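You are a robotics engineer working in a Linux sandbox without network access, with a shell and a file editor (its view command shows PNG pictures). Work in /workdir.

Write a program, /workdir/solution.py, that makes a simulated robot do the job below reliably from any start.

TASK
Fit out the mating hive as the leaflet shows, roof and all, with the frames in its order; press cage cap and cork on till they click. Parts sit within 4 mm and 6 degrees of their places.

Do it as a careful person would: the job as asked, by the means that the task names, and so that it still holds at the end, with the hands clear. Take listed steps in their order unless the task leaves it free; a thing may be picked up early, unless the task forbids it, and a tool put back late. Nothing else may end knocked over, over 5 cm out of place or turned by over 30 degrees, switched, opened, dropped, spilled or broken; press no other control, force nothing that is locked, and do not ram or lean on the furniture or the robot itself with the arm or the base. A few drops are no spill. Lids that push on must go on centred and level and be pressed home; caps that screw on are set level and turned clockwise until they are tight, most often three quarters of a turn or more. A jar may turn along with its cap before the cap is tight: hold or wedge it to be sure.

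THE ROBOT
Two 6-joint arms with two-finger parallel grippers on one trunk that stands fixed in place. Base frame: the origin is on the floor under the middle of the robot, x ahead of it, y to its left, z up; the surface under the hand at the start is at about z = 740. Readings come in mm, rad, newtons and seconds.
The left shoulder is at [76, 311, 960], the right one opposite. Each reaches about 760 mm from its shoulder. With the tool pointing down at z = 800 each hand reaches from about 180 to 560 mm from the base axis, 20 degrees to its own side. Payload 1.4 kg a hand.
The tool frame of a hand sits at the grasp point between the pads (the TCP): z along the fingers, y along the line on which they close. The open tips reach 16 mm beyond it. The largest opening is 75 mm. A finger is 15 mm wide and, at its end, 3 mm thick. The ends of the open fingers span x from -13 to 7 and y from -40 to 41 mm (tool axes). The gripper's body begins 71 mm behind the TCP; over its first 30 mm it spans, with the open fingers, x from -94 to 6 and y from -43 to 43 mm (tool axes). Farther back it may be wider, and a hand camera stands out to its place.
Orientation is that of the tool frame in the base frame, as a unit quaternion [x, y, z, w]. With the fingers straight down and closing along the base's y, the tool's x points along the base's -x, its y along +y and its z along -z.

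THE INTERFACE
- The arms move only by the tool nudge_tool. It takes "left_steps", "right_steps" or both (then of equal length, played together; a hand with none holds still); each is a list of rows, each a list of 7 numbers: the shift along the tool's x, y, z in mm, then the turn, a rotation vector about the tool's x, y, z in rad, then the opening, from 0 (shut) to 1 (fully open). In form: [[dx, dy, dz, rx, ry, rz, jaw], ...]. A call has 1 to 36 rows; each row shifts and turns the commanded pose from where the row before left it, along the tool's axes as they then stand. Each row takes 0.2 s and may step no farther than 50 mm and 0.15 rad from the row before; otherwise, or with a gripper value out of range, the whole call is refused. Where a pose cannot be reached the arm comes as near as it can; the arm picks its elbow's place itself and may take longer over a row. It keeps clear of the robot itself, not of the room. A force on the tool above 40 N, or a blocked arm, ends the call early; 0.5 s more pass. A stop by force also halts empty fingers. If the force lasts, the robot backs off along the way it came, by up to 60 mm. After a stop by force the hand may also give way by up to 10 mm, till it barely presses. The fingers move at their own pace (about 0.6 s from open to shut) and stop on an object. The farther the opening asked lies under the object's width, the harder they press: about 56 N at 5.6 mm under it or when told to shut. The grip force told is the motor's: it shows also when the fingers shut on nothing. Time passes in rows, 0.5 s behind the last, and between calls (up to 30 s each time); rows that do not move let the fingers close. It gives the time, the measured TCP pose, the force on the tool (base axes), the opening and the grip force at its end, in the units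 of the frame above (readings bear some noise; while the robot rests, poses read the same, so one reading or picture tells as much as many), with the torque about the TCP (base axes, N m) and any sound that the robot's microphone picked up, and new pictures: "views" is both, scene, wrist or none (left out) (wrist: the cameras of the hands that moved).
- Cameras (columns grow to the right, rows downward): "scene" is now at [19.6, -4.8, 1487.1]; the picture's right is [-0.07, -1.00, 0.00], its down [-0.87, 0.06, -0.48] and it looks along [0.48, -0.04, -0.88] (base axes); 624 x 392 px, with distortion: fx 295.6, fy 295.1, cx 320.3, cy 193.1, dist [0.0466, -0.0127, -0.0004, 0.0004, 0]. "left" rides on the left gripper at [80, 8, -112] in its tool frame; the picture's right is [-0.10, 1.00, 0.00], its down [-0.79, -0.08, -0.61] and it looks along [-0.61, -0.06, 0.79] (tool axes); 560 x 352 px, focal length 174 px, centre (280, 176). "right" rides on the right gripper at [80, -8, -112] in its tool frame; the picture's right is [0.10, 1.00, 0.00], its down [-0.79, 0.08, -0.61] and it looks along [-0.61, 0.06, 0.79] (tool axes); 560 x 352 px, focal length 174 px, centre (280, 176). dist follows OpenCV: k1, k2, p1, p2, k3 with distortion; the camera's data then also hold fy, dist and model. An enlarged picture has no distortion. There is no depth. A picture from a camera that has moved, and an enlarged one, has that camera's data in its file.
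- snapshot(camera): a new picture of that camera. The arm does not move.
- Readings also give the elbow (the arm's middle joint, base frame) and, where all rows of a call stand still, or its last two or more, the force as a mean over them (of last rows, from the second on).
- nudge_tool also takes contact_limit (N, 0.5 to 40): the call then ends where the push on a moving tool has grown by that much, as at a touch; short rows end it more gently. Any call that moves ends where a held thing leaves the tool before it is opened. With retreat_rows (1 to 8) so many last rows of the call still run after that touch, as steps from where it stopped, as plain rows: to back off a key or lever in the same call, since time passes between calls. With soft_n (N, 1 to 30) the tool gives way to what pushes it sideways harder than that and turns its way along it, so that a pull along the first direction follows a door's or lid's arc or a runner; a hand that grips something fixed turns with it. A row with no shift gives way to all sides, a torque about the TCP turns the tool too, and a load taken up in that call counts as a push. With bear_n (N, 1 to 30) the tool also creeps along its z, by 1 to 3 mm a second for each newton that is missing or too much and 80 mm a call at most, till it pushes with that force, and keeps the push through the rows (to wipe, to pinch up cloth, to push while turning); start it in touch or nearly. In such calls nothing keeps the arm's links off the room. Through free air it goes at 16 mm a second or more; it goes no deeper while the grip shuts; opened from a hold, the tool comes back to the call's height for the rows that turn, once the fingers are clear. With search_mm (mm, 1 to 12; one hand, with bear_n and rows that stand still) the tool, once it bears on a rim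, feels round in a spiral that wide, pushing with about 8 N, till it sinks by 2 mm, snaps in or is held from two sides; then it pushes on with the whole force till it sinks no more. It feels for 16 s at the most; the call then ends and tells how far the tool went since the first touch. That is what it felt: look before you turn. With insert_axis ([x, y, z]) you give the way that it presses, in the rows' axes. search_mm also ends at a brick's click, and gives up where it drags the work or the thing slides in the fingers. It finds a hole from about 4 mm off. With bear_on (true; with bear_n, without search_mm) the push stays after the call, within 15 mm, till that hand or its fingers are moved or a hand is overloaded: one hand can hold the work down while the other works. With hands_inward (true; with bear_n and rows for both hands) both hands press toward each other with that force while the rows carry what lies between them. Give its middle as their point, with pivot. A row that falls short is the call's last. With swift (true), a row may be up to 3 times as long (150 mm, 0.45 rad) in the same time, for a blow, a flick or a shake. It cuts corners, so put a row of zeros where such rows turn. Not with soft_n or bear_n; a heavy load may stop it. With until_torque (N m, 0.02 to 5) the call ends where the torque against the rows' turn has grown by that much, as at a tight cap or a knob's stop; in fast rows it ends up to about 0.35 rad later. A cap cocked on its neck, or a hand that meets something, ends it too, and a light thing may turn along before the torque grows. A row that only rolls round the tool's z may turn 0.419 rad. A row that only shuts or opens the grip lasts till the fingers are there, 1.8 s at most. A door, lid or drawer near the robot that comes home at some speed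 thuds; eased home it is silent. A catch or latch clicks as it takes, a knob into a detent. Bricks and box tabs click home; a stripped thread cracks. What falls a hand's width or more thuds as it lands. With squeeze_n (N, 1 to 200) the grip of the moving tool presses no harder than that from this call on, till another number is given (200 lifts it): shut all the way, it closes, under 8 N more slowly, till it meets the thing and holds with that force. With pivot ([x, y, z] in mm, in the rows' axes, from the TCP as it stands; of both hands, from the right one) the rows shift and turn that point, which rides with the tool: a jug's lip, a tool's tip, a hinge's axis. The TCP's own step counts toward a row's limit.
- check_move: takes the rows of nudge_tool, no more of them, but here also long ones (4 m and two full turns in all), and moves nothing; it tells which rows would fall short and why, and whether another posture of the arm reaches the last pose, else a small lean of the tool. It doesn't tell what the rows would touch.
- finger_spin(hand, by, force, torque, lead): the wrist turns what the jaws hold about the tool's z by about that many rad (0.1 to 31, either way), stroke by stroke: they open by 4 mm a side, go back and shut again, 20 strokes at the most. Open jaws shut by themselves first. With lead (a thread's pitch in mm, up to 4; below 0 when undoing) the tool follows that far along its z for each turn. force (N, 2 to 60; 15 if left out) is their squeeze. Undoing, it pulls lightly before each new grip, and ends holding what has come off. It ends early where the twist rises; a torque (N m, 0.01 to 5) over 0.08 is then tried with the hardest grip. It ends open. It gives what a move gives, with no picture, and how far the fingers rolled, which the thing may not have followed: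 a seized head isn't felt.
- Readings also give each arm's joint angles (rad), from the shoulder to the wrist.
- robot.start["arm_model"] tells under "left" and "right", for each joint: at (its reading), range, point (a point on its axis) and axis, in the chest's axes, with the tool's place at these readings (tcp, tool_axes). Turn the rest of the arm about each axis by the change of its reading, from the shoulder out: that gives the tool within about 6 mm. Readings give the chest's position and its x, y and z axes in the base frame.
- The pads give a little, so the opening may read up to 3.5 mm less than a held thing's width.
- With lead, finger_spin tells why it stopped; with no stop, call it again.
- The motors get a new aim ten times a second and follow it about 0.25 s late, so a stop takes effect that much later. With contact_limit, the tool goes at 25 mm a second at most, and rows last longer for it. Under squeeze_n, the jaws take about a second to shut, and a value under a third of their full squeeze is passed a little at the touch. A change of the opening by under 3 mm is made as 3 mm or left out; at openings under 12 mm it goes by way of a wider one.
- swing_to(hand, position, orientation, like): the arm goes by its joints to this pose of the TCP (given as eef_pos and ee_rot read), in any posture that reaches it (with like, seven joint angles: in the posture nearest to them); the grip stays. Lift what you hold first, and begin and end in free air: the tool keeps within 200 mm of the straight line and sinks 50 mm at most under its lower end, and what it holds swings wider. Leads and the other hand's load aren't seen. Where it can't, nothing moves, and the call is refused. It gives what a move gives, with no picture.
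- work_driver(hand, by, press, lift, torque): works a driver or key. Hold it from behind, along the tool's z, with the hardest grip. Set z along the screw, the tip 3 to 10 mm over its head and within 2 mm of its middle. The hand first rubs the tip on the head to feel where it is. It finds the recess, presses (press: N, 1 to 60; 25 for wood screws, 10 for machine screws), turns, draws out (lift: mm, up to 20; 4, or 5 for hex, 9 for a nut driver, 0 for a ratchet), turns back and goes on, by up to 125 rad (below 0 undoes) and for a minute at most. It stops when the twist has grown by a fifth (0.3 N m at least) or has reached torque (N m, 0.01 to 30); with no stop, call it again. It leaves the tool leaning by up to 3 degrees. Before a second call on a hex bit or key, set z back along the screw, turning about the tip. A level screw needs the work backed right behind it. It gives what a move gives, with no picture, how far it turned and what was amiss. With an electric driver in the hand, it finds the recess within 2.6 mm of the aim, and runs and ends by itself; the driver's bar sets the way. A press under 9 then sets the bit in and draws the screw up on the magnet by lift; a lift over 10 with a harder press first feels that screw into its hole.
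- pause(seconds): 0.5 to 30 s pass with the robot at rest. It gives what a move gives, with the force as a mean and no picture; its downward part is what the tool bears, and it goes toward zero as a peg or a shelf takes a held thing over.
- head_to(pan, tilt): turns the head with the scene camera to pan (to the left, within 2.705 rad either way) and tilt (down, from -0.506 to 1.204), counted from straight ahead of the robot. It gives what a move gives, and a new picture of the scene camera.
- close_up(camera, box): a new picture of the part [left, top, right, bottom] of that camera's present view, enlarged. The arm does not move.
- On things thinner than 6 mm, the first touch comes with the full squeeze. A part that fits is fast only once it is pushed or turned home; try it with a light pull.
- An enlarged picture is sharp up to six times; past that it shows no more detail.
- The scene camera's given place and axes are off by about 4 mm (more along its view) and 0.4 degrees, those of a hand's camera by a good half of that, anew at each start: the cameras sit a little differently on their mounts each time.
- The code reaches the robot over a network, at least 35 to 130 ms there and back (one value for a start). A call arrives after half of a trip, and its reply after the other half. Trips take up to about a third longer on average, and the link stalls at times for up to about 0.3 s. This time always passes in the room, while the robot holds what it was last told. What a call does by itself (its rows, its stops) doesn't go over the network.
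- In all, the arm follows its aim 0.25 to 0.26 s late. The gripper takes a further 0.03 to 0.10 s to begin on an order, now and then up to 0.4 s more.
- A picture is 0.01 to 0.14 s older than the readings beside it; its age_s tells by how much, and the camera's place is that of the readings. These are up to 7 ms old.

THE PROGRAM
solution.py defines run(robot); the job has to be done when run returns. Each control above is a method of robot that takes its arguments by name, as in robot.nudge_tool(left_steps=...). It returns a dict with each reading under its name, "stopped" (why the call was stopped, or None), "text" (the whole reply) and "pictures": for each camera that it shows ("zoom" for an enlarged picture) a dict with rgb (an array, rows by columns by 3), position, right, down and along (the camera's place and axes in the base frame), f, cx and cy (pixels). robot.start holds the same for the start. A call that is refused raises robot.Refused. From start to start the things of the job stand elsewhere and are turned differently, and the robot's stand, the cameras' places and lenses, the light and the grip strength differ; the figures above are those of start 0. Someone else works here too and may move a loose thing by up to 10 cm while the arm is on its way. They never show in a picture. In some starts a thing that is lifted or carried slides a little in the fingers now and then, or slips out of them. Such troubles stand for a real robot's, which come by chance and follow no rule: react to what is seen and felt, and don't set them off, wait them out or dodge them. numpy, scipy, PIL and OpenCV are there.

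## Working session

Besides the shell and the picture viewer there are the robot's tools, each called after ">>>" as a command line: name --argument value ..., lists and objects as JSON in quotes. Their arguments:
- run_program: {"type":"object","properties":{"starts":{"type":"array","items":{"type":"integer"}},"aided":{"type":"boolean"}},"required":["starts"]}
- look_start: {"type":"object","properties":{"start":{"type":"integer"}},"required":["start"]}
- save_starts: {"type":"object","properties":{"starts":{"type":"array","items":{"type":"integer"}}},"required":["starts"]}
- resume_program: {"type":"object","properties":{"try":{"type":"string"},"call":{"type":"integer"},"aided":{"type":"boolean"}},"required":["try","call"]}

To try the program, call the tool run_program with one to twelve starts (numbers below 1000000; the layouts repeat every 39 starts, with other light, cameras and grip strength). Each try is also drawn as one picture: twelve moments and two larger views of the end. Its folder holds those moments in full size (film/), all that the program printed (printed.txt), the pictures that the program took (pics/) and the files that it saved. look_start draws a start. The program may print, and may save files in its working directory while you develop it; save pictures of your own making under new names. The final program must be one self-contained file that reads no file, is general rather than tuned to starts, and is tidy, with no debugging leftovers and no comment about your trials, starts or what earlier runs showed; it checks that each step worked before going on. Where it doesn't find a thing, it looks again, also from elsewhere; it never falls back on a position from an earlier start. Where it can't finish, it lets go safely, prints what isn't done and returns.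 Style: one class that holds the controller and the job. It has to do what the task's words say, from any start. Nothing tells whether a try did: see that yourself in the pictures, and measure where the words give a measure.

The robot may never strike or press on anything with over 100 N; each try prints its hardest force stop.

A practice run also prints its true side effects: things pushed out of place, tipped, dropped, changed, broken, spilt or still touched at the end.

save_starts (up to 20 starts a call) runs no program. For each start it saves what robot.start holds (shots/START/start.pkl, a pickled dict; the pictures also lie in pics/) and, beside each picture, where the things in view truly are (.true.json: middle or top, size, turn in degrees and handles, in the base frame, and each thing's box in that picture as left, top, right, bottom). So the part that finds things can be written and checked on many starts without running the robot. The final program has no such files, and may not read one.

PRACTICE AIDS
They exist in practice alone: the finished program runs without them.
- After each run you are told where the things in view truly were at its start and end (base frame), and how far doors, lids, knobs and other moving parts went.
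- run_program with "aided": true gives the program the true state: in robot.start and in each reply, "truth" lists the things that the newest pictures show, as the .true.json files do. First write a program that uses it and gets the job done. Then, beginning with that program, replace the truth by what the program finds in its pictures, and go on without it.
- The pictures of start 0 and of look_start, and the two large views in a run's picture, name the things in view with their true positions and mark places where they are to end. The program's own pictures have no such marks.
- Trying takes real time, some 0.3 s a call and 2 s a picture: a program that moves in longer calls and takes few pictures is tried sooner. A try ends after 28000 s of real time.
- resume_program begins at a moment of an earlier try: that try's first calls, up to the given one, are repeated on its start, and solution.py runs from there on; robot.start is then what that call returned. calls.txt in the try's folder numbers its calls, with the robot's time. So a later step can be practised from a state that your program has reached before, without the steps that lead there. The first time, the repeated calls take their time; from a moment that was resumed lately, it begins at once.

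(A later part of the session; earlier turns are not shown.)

```bash
cd /workdir && ls -la . src dev tools && wc src/*.py && cat build.py
```

```text
.:
total 128
drwxr-xr-x 10 agent agent  4096 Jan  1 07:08 .
drwxr-xr-x 22 root  root   4096 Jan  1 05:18 ..
-rw-r--r--  1 agent agent   296 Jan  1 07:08 build.py
drwxr-xr-x  4 agent agent  4096 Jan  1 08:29 dev
drwxr-xr-x  2 agent agent  4096 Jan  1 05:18 pics
drwxr-xr-x 62 agent agent  4096 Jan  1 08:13 runs
drwxr-xr-x 42 agent agent  4096 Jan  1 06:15 shots
-rw-r--r--  1 agent agent 79328 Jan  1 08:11 solution.py
drwxr-xr-x  2 agent agent  4096 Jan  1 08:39 src
drwxr-xr-x  3 agent agent  4096 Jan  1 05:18 start0
drwxr-xr-x  2 agent agent  4096 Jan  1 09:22 tools
drwxr-xr-x  2 agent agent  4096 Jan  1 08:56 view

dev:
total 404
drwxr-xr-x  4 agent agent   4096 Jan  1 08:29 .
drwxr-xr-x 10 agent agent   4096 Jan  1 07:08 ..
drwxr-xr-x  2 agent agent   4096 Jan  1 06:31 __pycache__
-rw-r--r--  1 agent agent   1159 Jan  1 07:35 exp1.py
-rw-r--r--  1 agent agent   2591 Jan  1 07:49 exp2.py
-rw-r--r--  1 agent agent   1210 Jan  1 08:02 exp3.py
-rw-r--r--  1 agent agent   3049 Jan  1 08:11 exp4.py
-rw-r--r--  1 agent agent   3352 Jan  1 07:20 exp_ctl.py
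-rw-r--r--  1 agent agent   1133 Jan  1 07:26 exp_probe.py
-rw-r--r--  1 agent agent  57724 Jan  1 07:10 headfit.pkl
-rw-r--r--  1 agent agent 109823 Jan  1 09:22 hive.py
-rw-r--r--  1 agent agent   4539 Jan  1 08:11 hooks.py
-rw-r--r--  1 agent agent   6162 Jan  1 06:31 kin.py
-rw-r--r--  1 agent agent 108900 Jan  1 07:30 layouts.pkl
-rw-r--r--  1 agent agent   3451 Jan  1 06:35 parts.py
drwxr-xr-x  2 agent agent   4096 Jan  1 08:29 src_v1
-rw-r--r--  1 agent agent   5857 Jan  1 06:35 vis.py
-rw-r--r--  1 agent agent  57966 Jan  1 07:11 wristfit.pkl

src:
total 140
drwxr-xr-x  2 agent agent  4096 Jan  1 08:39 .
drwxr-xr-x 10 agent agent  4096 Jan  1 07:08 ..
-rw-r--r--  1 agent agent  2859 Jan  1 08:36 10_geometry.py
-rw-r--r--  1 agent agent  4669 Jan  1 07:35 20_arm.py
-rw-r--r--  1 agent agent  7659 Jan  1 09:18 30_shapes.py
-rw-r--r--  1 agent agent  2487 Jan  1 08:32 35_steps.py
-rw-r--r--  1 agent agent 13847 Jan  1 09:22 40_fit.py
-rw-r--r--  1 agent agent 13576 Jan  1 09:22 50_find.py
-rw-r--r--  1 agent agent 16242 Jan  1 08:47 60_plan.py
-rw-r--r--  1 agent agent 12138 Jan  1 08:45 62_slide.py
-rw-r--r--  1 agent agent  6129 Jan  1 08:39 68_control.py
-rw-r--r--  1 agent agent  6084 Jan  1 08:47 70_robot.py
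-rw-r--r--  1 agent agent  7047 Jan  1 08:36 72_look.py
-rw-r--r--  1 agent agent  6320 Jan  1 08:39 75_handle.py
-rw-r--r--  1 agent agent  1892 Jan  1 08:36 77_slide.py
-rw-r--r--  1 agent agent  6572 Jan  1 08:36 78_job.py
-rw-r--r--  1 agent agent  2302 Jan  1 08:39 79_run.py

tools:
total 168
drwxr-xr-x  2 agent agent 4096 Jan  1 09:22 .
drwxr-xr-x 10 agent agent 4096 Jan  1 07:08 ..
-rwxr-xr-x  1 agent agent  213 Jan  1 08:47 all.sh
-rw-r--r--  1 agent agent  658 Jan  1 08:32 b1.py
-rw-r--r--  1 agent agent 2695 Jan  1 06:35 bundle.py
-rw-r--r--  1 agent agent 3806 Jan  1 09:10 data.py
-rw-r--r--  1 agent agent  773 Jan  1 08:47 dbg.py
-rw-r--r--  1 agent agent 1602 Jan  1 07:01 fr.py
-rw-r--r--  1 agent agent  598 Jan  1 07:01 fr2.py
-rw-r--r--  1 agent agent 2234 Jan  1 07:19 fr3.py
-rw-r--r--  1 agent agent  893 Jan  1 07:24 fr4.py
-rw-r--r--  1 agent agent 1114 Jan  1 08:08 g1.py
-rw-r--r--  1 agent agent 1163 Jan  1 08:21 g2.py
-rw-r--r--  1 agent agent  614 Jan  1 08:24 g3.py
-rw-r--r--  1 agent agent  658 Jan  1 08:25 g4.py
-rw-r--r--  1 agent agent  957 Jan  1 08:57 g5.py
-rwxr-xr-x  1 agent agent  309 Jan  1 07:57 lg.sh
-rw-r--r--  1 agent agent  932 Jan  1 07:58 looks.py
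-rw-r--r--  1 agent agent 2302 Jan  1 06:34 meas.py
-rw-r--r--  1 agent agent 3799 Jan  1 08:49 mock.py
-rw-r--r--  1 agent agent  844 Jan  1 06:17 mont.py
-rw-r--r--  1 agent agent  862 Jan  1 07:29 p1.py
-rw-r--r--  1 agent agent  606 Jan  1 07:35 p2.py
-rw-r--r--  1 agent agent 1030 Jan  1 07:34 p3.py
-rw-r--r--  1 agent agent 1322 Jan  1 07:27 pr.py
-rw-r--r--  1 agent agent  369 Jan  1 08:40 prof.py
-rw-r--r--  1 agent agent  766 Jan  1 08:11 s1.py
-rw-r--r--  1 agent agent  363 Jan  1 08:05 stiff.py
-rw-r--r--  1 agent agent  508 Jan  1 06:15 sum.py
-rw-r--r--  1 agent agent  740 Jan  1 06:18 sum2.py
-rw-r--r--  1 agent agent  628 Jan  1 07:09 t1.py
-rw-r--r--  1 agent agent  645 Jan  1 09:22 t10.py
-rw-r--r--  1 agent agent 1014 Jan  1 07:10 t2.py
-rw-r--r--  1 agent agent 1711 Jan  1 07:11 t3.py
-rw-r--r--  1 agent agent  603 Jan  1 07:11 t4.py
-rw-r--r--  1 agent agent 1467 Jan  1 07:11 t5.py
-rw-r--r--  1 agent agent 1685 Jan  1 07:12 t6.py
-rw-r--r--  1 agent agent  971 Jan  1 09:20 t7.py
-rw-r--r--  1 agent agent  879 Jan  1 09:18 t8.py
-rw-r--r--  1 agent agent  856 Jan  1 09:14 t9.py
-rw-r--r--  1 agent agent 1141 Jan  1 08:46 top.py
-rw-r--r--  1 agent agent  267 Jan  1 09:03 v1.py
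    95    376   2859 src/10_geometry.py
    88    696   4669 src/20_arm.py
   137   1034   7659 src/30_shapes.py
    52    376   2487 src/35_steps.py
   251   1695  13847 src/40_fit.py
   230   1749  13576 src/50_find.py
   295   1948  16242 src/60_plan.py
   203   1421  12138 src/62_slide.py
   133    807   6129 src/68_control.py
   130    672   6084 src/70_robot.py
   132    778   7047 src/72_look.py
   116    699   6320 src/75_handle.py
    37    203   1892 src/77_slide.py
   116    673   6572 src/78_job.py
    56    224   2302 src/79_run.py
  2071  13351 109823 total
import glob,sys
text=''.join(open(f).read() for f in sorted(glob.glob('/workdir/src/*.py')))
open('/workdir/dev/hive.py','w').write(text)
if len(sys.argv)>1:
    open('/workdir/solution.py','w').write(text+''.join('\n\n'+open('/workdir/dev/'+a+'.py').read() for a in sys.argv[1:] if a!='clean'))
```

```bash
cd /workdir && cat src/10_geometry.py src/20_arm.py src/30_shapes.py src/35_steps.py
```

```text
"""Fits out a mating hive with two arms.

Every part is known by its shape. The cameras find the shapes, a planner picks grasps and paths
that keep clear of them, and each step is checked in pictures before the next one begins.
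Lengths are in mm, angles in rad, poses are 4x4 matrices (often stacked).
"""
from functools import cache, partial
from itertools import product
from types import SimpleNamespace as Record

import cv2
import numpy as np
from scipy.linalg import expm
from scipy.sparse import csr_matrix
from scipy.sparse.csgraph import dijkstra
from scipy.spatial import ConvexHull
from scipy.spatial.transform import Rotation

X, Y, Z = np.eye(3)
DEG = np.pi / 180
TABLE = 740.0


# ---------------------------------------------------------------- poses

def pose(place=(0, 0, 0), turn=(0, 0, 0)):
    """Pose from a position and a rotation vector."""
    place, turn = np.broadcast_arrays(np.asarray(place, float), np.asarray(turn, float))
    out = np.zeros(place.shape[:-1] + (4, 4))
    out[..., :3, :3] = Rotation.from_rotvec(turn.reshape(-1, 3).copy()).as_matrix().reshape(place.shape + (3,))
    out[..., :3, 3] = place
    out[..., 3, 3] = 1
    return out


def spin(axis, angle):
    return pose(turn=np.multiply.outer(angle, axis))


def frame_of(place, y_axis, z_axis):
    """Pose from its position and two of its axes."""
    z_axis = unit(z_axis)
    x_axis = unit(np.cross(y_axis, z_axis))
    out = pose(place)
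    out[:3, :3] = np.c_[x_axis, np.cross(z_axis, x_axis), z_axis]
    return out


def unit(vector):
    return vector / (np.linalg.norm(vector, axis=-1, keepdims=True) + 1e-12)


def inverse(at):
    return np.linalg.inv(at)


def carry(at, points):
    """Points given in a frame, as seen from outside it."""
    return np.asarray(points) @ np.swapaxes(at[..., :3, :3], -1, -2) + (
        at[..., None, :3, 3] if np.ndim(points) > 1 else at[..., :3, 3])


def turn_of(at):
    return Rotation.from_matrix(at[..., :3, :3]).as_rotvec()


def heading(at):
    return np.arctan2(at[..., 1, 0], at[..., 0, 0])


def wrap(angle):
    return (angle + np.pi) % (2 * np.pi) - np.pi


def between(start, end, share):
    """Poses part of the way from one pose to another."""
    share = np.asarray(share)[..., None]
    out = start @ pose(turn=share * turn_of(inverse(start) @ end))
    out[..., :3, 3] = start[:3, 3] + share * (end[:3, 3] - start[:3, 3])
    return out


def freedoms(at, spreads):
    """Twists (base axes, as columns) for shifts along and turns about a frame's axes, each of its spread."""
    axes = at[:3, :3]
    twists = np.block([[axes, np.cross(at[:3, 3], axes.T).T], [np.zeros((3, 3)), axes]]) * spreads
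    return twists[:, np.asarray(spreads) > 0]


def motion(twist):
    rate = np.zeros((4, 4))
    rate[:3, :3], rate[:3, 3] = np.cross(twist[3:], np.eye(3)).T, twist[:3]
    return expm(rate)


# ---------------------------------------------------------------- the arms

SIDE = {"left": 1, "right": -1}
OTHER = {"left": "right", "right": "left"}
UPPER_ARM, FOREARM, WRIST_LINK, ELBOW_CRANK = 264.0, 252.25, 74.0, 0.24
WRIST_TO_TCP = np.array([44, 0, 166.3])
JOINT_LOW = np.array([-2.5, -1.536, 0.035, -1.536, -1.536, -2.059])
JOINT_HIGH = np.array([2.5, 2.059, 3.054, 1.536, 1.536, 2.059])
FULL_OPENING = 75.0


def shoulder(hand):
    return np.array([60, 300 * SIDE[hand], 960.0])


def arm_points(hand, q):
    """Shoulder, elbow and the two wrist joints for joint angles (yaw, shoulder, elbow, pitch, lean, roll)."""
    upper = np.pi / 2 - q[..., 1]
    slopes = np.stack([0 * upper, upper, upper + ELBOW_CRANK - q[..., 2], upper - q[..., 2] - q[..., 3]], -1)
    lengths = np.array([20, UPPER_ARM, FOREARM, WRIST_LINK])
    out, up = np.cumsum(lengths * np.cos(slopes), -1), np.cumsum(lengths * np.sin(slopes), -1)
    return shoulder(hand) + np.stack([out * np.cos(q[..., :1]), out * np.sin(q[..., :1]), up], -1)


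def forward(hand, q):
    """Tool pose for joint angles."""
    at = (spin(Z, q[..., 0]) @ spin(Y, q[..., 1] + q[..., 2] + q[..., 3] - np.pi) @ spin(X, q[..., 4])
          @ spin(Y, np.pi) @ spin(Z, q[..., 5]))
    at[..., :3, 3] = arm_points(hand, q)[..., 3, :] + at[..., :3, :3] @ WRIST_TO_TCP
    return at


def solve(hand, at):
    """Joint angles for a tool pose, and the room (rad) they leave to the nearest limit; below 0 if out of reach."""
    axes = at[..., :3, :3]
    wrist = at[..., :3, 3] - axes @ WRIST_TO_TCP - shoulder(hand)
    yaw = np.arctan2(wrist[..., 1], wrist[..., 0])
    cos, sin = np.cos(yaw)[..., None], np.sin(yaw)[..., None]
    ahead, aside = cos * axes[..., 0, :] + sin * axes[..., 1, :], cos * axes[..., 1, :] - sin * axes[..., 0, :]
    slope = np.arctan2(axes[..., 2, 2], ahead[..., 2])
    out = np.hypot(wrist[..., 0], wrist[..., 1]) - 20 - WRIST_LINK * np.cos(slope)
    up = wrist[..., 2] - WRIST_LINK * np.sin(slope)
    stretch = (out ** 2 + up ** 2 - UPPER_ARM ** 2 - FOREARM ** 2) / (2 * UPPER_ARM * FOREARM)
    bend = np.arccos(stretch.clip(-1, 1))
    upper = np.arctan2(up, out) + np.arctan2(FOREARM * np.sin(bend), UPPER_ARM + FOREARM * np.cos(bend))
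    q = np.stack([yaw, np.pi / 2 - upper, bend + ELBOW_CRANK, wrap(upper - bend - ELBOW_CRANK - slope),
                  np.arcsin(aside[..., 2].clip(-1, 1)), np.arctan2(aside[..., 0], aside[..., 1])], -1)
    return q, np.minimum(np.minimum(q - JOINT_LOW, JOINT_HIGH - q).min(-1), 1.2 * (1 - stretch))


def joint_twists(hand, q):
    """The twist (base axes, as columns) that each joint gives the tool."""
    at, (base, elbow, pitch, wrist) = forward(hand, q), arm_points(hand, q)
    aside = np.array([-np.sin(q[0]), np.cos(q[0]), 0])
    axes = np.array([Z, aside, aside, aside, np.cross(aside, unit(pitch - wrist)), at[:3, 2]])
    return np.c_[np.cross([shoulder(hand), base, elbow, pitch, wrist, wrist], axes), axes].T


FINGER = [(x, z, radius) for z, radius, xs in (
    (14.5, 1.5, (4.5, 0, -4.5)), (7, 2, (4, -4, -13)), (-1, 2.7, (3.5, -5, -14, -22)), (-10, 4.2, (2, -9, -20, -30)),
    (-21, 6.8, (0, -13, -26, -39)), (-33, 9.5, (-3, -20, -37, -54)), (-48, 12, (-5, -24, -44, -64, -84))) for x in xs]
HAND = np.array([(x, side * radius, z, radius) for x, z, radius in FINGER for side in (1, -1)]
                + [(x, y, -69, 14) for x in (-6, -31, -57, -82) for y in (-30, 0, 30)]
                + [(-44, 0, z, 32) for z in (-100, -135, -166)] + [(x, 0, -117, 9) for x in (0, 20, 40, 60)]
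                + [(-82, 0, -92, 16), (81, 8, -116, 18)], float)
PARTING = np.outer(np.r_[[0.5, -0.5] * len(FINGER), np.zeros(len(HAND) - 2 * len(FINGER))], [0, 1, 0, 0])


def hand_balls(hand, opening):
    """Balls (x, y, z, radius; tool axes) that fill the fingers, the gripper's body and its camera."""
    return (HAND + np.multiply.outer(opening, PARTING)) * [1, SIDE[hand], 1, 1]


def arm_balls(hand, q):
    """Balls (base frame) that fill the links from the shoulder to the wrist."""
    points = arm_points(hand, q)
    along = [(0, 0.3, 42), (0, 0.55, 42), (0, 0.8, 42), (0, 1, 48), (1, 0.2, 45), (1, 0.4, 42), (1, 0.6, 40),
             (1, 0.8, 38), (1, 1, 42), (2, 0.6, 38)]
    link, share, radius = (np.array(column) for column in zip(*along))
    middle = points[..., link, :] + share[:, None] * (points[..., link + 1, :] - points[..., link, :])
    return np.concatenate([middle, np.broadcast_to(radius[:, None], middle.shape[:-1] + (1,))], -1)


def carry_balls(at, balls):
    middle = carry(at, balls[..., :3])
    return np.concatenate([middle, np.broadcast_to(balls[..., 3:], middle.shape[:-1] + (1,))], -1)


# ---------------------------------------------------------------- shapes of the things
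# A shape is a list of convex pieces. Its origin lies in the middle of its foot.

# Lightness and two hues of a face that looks up, counted from the table's; then how much each varies.
COLOURS = {
    "table": (0, 0, 0, 0.22, 0.035, 0.04), "yellow": (0.45, -0.18, 0.13, 0.33, 0.05, 0.09),
    "wood": (0.45, -0.09, -0.05, 0.22, 0.035, 0.045), "ply": (0.46, -0.14, -0.1, 0.22, 0.035, 0.04),
    "oak": (0.22, -0.03, 0.01, 0.25, 0.04, 0.05), "dark": (-0.45, 0.01, -0.1, 0.3, 0.07, 0.08),
    "comb": (-0.5, 0, 0.15, 0.4, 0.1, 0.12), "green": (0, -0.8, -0.25, 0.4, 0.2, 0.07),
    "white": (0.7, -0.28, -0.29, 0.33, 0.04, 0.05), "red": (-0.1, 0.63, -0.01, 0.22, 0.22, 0.11),
    "cork": (0.43, -0.08, -0.04, 0.17, 0.035, 0.045), "steel": (0.33, -0.21, -0.22, 0.42, 0.09, 0.11),
    "zinc": (0.32, -0.32, -0.33, 0.25, 0.04, 0.05), "paper": (0.7, -0.26, -0.26, 0.3, 0.04, 0.05),
    "lemon": (0.5, -0.16, 0.35, 0.16, 0.05, 0.12), "orange": (0.17, 0.42, 0.29, 0.16, 0.13, 0.13),
    "brown": (-0.38, 0.03, -0.05, 0.22, 0.05, 0.06), "black": (-1.0, -0.05, -0.1, 0.55, 0.15, 0.15)}
SIDE_SHADE = np.array([-0.45, 0.07, 0.09])
PAINT = {name: number for number, name in enumerate(COLOURS)}


def piece(corners, colour):
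    corners = np.array(corners, float)
    equations = ConvexHull(corners).equations
    planes = equations[np.unique(equations.round(4) + 0.0, axis=0, return_index=True)[1]]
    touches = np.abs(corners @ planes[:, :3].T + planes[:, 3]) < 0.01
    edges = [(corners[i], corners[j], *planes[touches[i] & touches[j], :3][:2])
             for i in range(len(corners)) for j in range(i) if (touches[i] & touches[j]).sum() > 1]
    low, high = corners.min(0), corners.max(0)
    return Record(corners=corners, planes=planes, edges=np.array(edges), paint=PAINT[colour],
                  middle=(low + high) / 2, half=(high - low) / 2, round=len(corners) > 16)


def block(xs, ys, zs, colour):
    return [piece(list(product(*[(-v, v) if np.isscalar(v) else v for v in (xs, ys)], zs)), colour)]


def pair(xs, ys, zs, colour, axis):
    """A block and its mirror image across an axis."""
    first = block(xs, ys, zs, colour)
    return first + [piece(first[0].corners * (1 - 2 * axis), colour)]


def drum(rings, colour):
    angles = np.arange(20) * 18 * DEG
    return [piece([(r * np.cos(a), r * np.sin(a), z) for z, r in rings for a in angles], colour)]


def sheet(xs, ys, zs, hole_xs, hole_ys, colour):
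    """A board with a square hole."""
    return (block((xs[0], hole_xs[0]), ys, zs, colour) + block((hole_xs[1], xs[1]), ys, zs, colour)
            + block(hole_xs, (ys[0], hole_ys[0]), zs, colour) + block(hole_xs, (hole_ys[1], ys[1]), zs, colour))


def comb_frame(label):
    return (block(9.5, 73, (84, 94), "wood") + block(9.5, 53, (0, 8), "wood") + block(7, 53, (8, 84), "comb")
            + pair(9.5, (53, 59), (0, 84), "wood", Y) + block(9, 34.5, (94, 94.1), label))


def shape(pieces):
    corners = np.concatenate([p.corners for p in pieces])
    low, high = corners.min(0), corners.max(0)
    return Record(pieces=pieces, edges=np.concatenate([p.edges for p in pieces]),
                  hull=corners[ConvexHull(corners).vertices], middle=(low + high) / 2, half=(high - low) / 2,
                  middles=np.array([p.middle for p in pieces]), halves=np.array([p.half for p in pieces]),
                  round=np.array([p.round for p in pieces]))


TEETH = [(x - 5.5, x + 5.5) for x in -97.7 + 35.1 * np.arange(5)] + [(101, 104.6)]
CAGE_SLOT, CORK_HOLE, PLY = (-27.5, -38.4), (75.0, 38.6), 6.0

SHAPES = {name: shape(pieces) for name, pieces in {
    "box": (block(119, 80, (16, 28), "yellow") + block(46, 80, (0, 6), "oak")
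            + pair((46, 119), 80, (0, 16), "yellow", X) + pair((104.6, 119), 80, (28, 135), "yellow", X)
            + pair(104.6, (74.5, 80), (121, 135), "yellow", Y) + block(104.6, (65.5, 80), (28, 121), "yellow")
            + block(104.6, (-80, -65.5), (39, 121), "yellow") + pair((30, 104.6), (-80, -65.5), (28, 39), "yellow", X)
            + pair((34, 48), (-89, -86.5), (19, 62.5), "oak", X) + pair((41.4, 48), (-86.5, -80), (19, 62.5), "oak", X)
            + [tooth for xs in TEETH for tooth in pair(xs, (65.8, 74.5), (121, 129), "steel", Y)]),
    "guard": (block(40, (-4, 0), (0, 56), "steel") + block(4, (-26, -4), (38, 56), "steel")
              + [piece([(x + 4.2 * np.cos(a), y, 8 + 4.2 * np.sin(a)) for a in np.arange(0.5, 8) * np.pi / 4
                        for y in (-4.1, 0.1)], "black") for x in range(-24, 25, 12)]),
    "landing board": block(45, 39.5, (0, 9), "wood") + block(7, (-37, -23), (9, 26), "wood"),
    "foundation frame": comb_frame("lemon"),
    "brood frame": comb_frame("brown"),
    "honey frame": comb_frame("orange"),
    "feeder": (pair((19.5, 23), 58, (0, 94), "green", X) + pair(19.5, (54.5, 58), (0, 94), "green", Y)
               + pair(23, (58, 73), (84, 94), "green", Y) + block(19.5, 54.5, (0, 3), "green")),
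    "float": block(17, 52, (0, 4), "oak") + drum([(4, 5.7), (84, 5.7)], "wood"),
    "crown board": (pair(119, (72.5, 80), (PLY, 30), "wood", Y) + pair((111.5, 119), 72.5, (PLY, 30), "wood", X)
                    + block(111.5, 5.5, (PLY, 28), "wood")
                    + sheet((-119, 119), (-80, 0), (0, PLY), CAGE_SLOT[0] + np.array([-6.5, 6.5]),
                            CAGE_SLOT[1] + np.array([-17.8, 17.8]), "ply")
                    + sheet((-119, 119), (0, 80), (0, PLY), CORK_HOLE[0] + np.array([-12.5, 12.5]),
                            CORK_HOLE[1] + np.array([-12.5, 12.5]), "ply")),
    "cage": block(6, 17, (0, 56), "white") + block(9, 20, (56, 65), "white") + drum([(65, 5.7), (73, 5.7)], "white"),
    "cap": drum([(0, 9.5), (12, 9.5)], "red"),
    "cork": drum([(0, 12), (10, 12)], "cork") + drum([(10, 17.8), (24, 17.8)], "cork"),
    "roof": (block(129, 90, (0, 42), "yellow") + block(129.5, 90.5, (42, 45), "zinc")
             + block(59, 8.5, (45, 66), "wood")),
    "rack": (block(125, 74, (0, 6), "dark") + pair(125, (63, 74), (84, 94), "dark", Y)
             + pair((115, 125), (63, 74), (6, 84), "dark", X) + pair((115, 125), (-74, -63), (6, 84), "dark", X)),
    "parts block": block(50, 45, (0, 24), "dark"),
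    "leaflet": block(210, 1, (0, 297), "paper"),
    "apron": block(60, (-200, -80), (0, 100), "table"),
    "hand": block((-95, 100), 45, (-200, -50), "dark") + block((-40, 10), 30, (-50, 16), "dark"),
    "robot": (block((-200, 196), 416, (872, 888), "dark") + pair((-20, 140), (220, 380), (888, 1000), "dark", Y)
              + block((-80, 70), 70, (888, 1600), "dark")),
}.items()}
FRAMES = ("foundation frame", "honey frame", "brood frame")
SHAPES |= {kind + " top": shape([part for part in SHAPES[kind].pieces if part.middle[2] > 84]) for kind in FRAMES}

SYMMETRY = {"box": 1, "guard": 1, "landing board": 1, "crown board": 1, "leaflet": 1, "cap": 24, "cork": 24}


def likenesses(kind):
    """The turns about its own upright axis that leave a thing as it was."""
    count = SYMMETRY.get(kind, 2)
    return spin(Z, np.arange(count) * 2 * np.pi / count)


def resting(kind, turn, height=TABLE):
    """A thing turned in a way and set down on a level."""
    at = pose(turn=np.array(turn) * DEG)
    at[:3, 3] = -carry(at, SHAPES[kind].middle) * [1, 1, 0]
    at[2, 3] = height - carry(at, SHAPES[kind].hull)[:, 2].min()
    return at


def body(kind, at, name=None):
    return Record(kind=kind, name=name or kind, shape=SHAPES[kind], at=at, base=None)


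def middle_of(thing):
    return carry(thing.at, thing.shape.middle)


def corners_of(thing):
    return carry(thing.at, thing.shape.hull)


# ---------------------------------------------------------------- the leaflet's steps

def step(name, base, place, way, gates, push=4, kind=None, lean=0):
    """A part and its seat on a base.

    way lists offsets from the seat, from where the part is let go outward. At a gate, given by its number
    on the way, a point of the part is about to enter something. push (N) brings the part home.
    """
    return Record(name=name, kind=kind or name, base=base, seat=pose(place), gates=gates, push=push,
                  way=pose(np.add(place, way), lean * DEG * X))


def upward(*heights):
    return np.outer(heights, Z)


def frame_step(name, x, kind=None):
    return step(name, "box", (x, 0, 37), upward(0, 18, 103, 116), {1: 84 * Z, 2: 0 * Z}, kind=kind)


CLICKING_PUSH = 33
STEPS = [
    step("landing board", "box", (0, -80.5, 6.4), [(0, 0, 0), (0, -44, 0), (0, -56, 4), (0, -60, 24)], {1: 39.5 * Y}, 5),
    # The fingers that pick the guard up leave it leaning in the mouth of its guides; its handle takes it home.
    step("guard", "box", (0, -81, 26), [(0, 1.7, 27), (0, 1.7, 42), (0, -10, 49), (0, -28, 57)], {1: 0 * Z}, 10, lean=14),
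    frame_step("foundation frame", -80.2),
    frame_step("brood frame", -45.8),
    frame_step("second brood frame", -9.3, "brood frame"),
    frame_step("honey frame", 25.1),
    frame_step("feeder", 75),
    step("float", "feeder", (0, 0, 3), upward(9, 96, 110), {1: 0 * Z}, 0),
    step("crown board", "box", (0, 0, 135), upward(0, 6, 25), {1: 0 * Z}, 0),
    step("cage", "crown board", (*CAGE_SLOT, PLY - 56), upward(8, 61, 96), {1: 0 * Z}),
    step("cork", "crown board", (*CORK_HOLE, PLY - 10), upward(0, 15, 50), {1: 0 * Z}, CLICKING_PUSH),
    step("cap", "cage", (0, 0, 65), upward(0, 13, 40), {1: 0 * Z}, CLICKING_PUSH),
    step("roof", "box", (0, 0, 127), upward(0, 44, 60), {1: 0 * Z})]

# How a thing may lie on the table (degrees about its own axes); it is set down in the first way.
RESTS = {"guard": [(60, 0, 0), (-90, 0, 0)], "leaflet": [(-26.8, 0, 0)]}


def rests_of(kind):
    return [resting(kind, turn) for turn in RESTS.get(kind, [(0, 0, 0)])]


def off_seat(kind, at, seat):
    """How a part lies off its seat, in the seat's axes: the shift of its middle, and its turn."""
    turns, middle = turn_of(inverse(seat @ likenesses(kind)) @ at), SHAPES[kind].middle
    best = np.linalg.norm(turns, axis=1).argmin()
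    return carry(inverse(seat) @ at, middle) - middle, turns[best] * [1, 1, len(turns) < 3]
```

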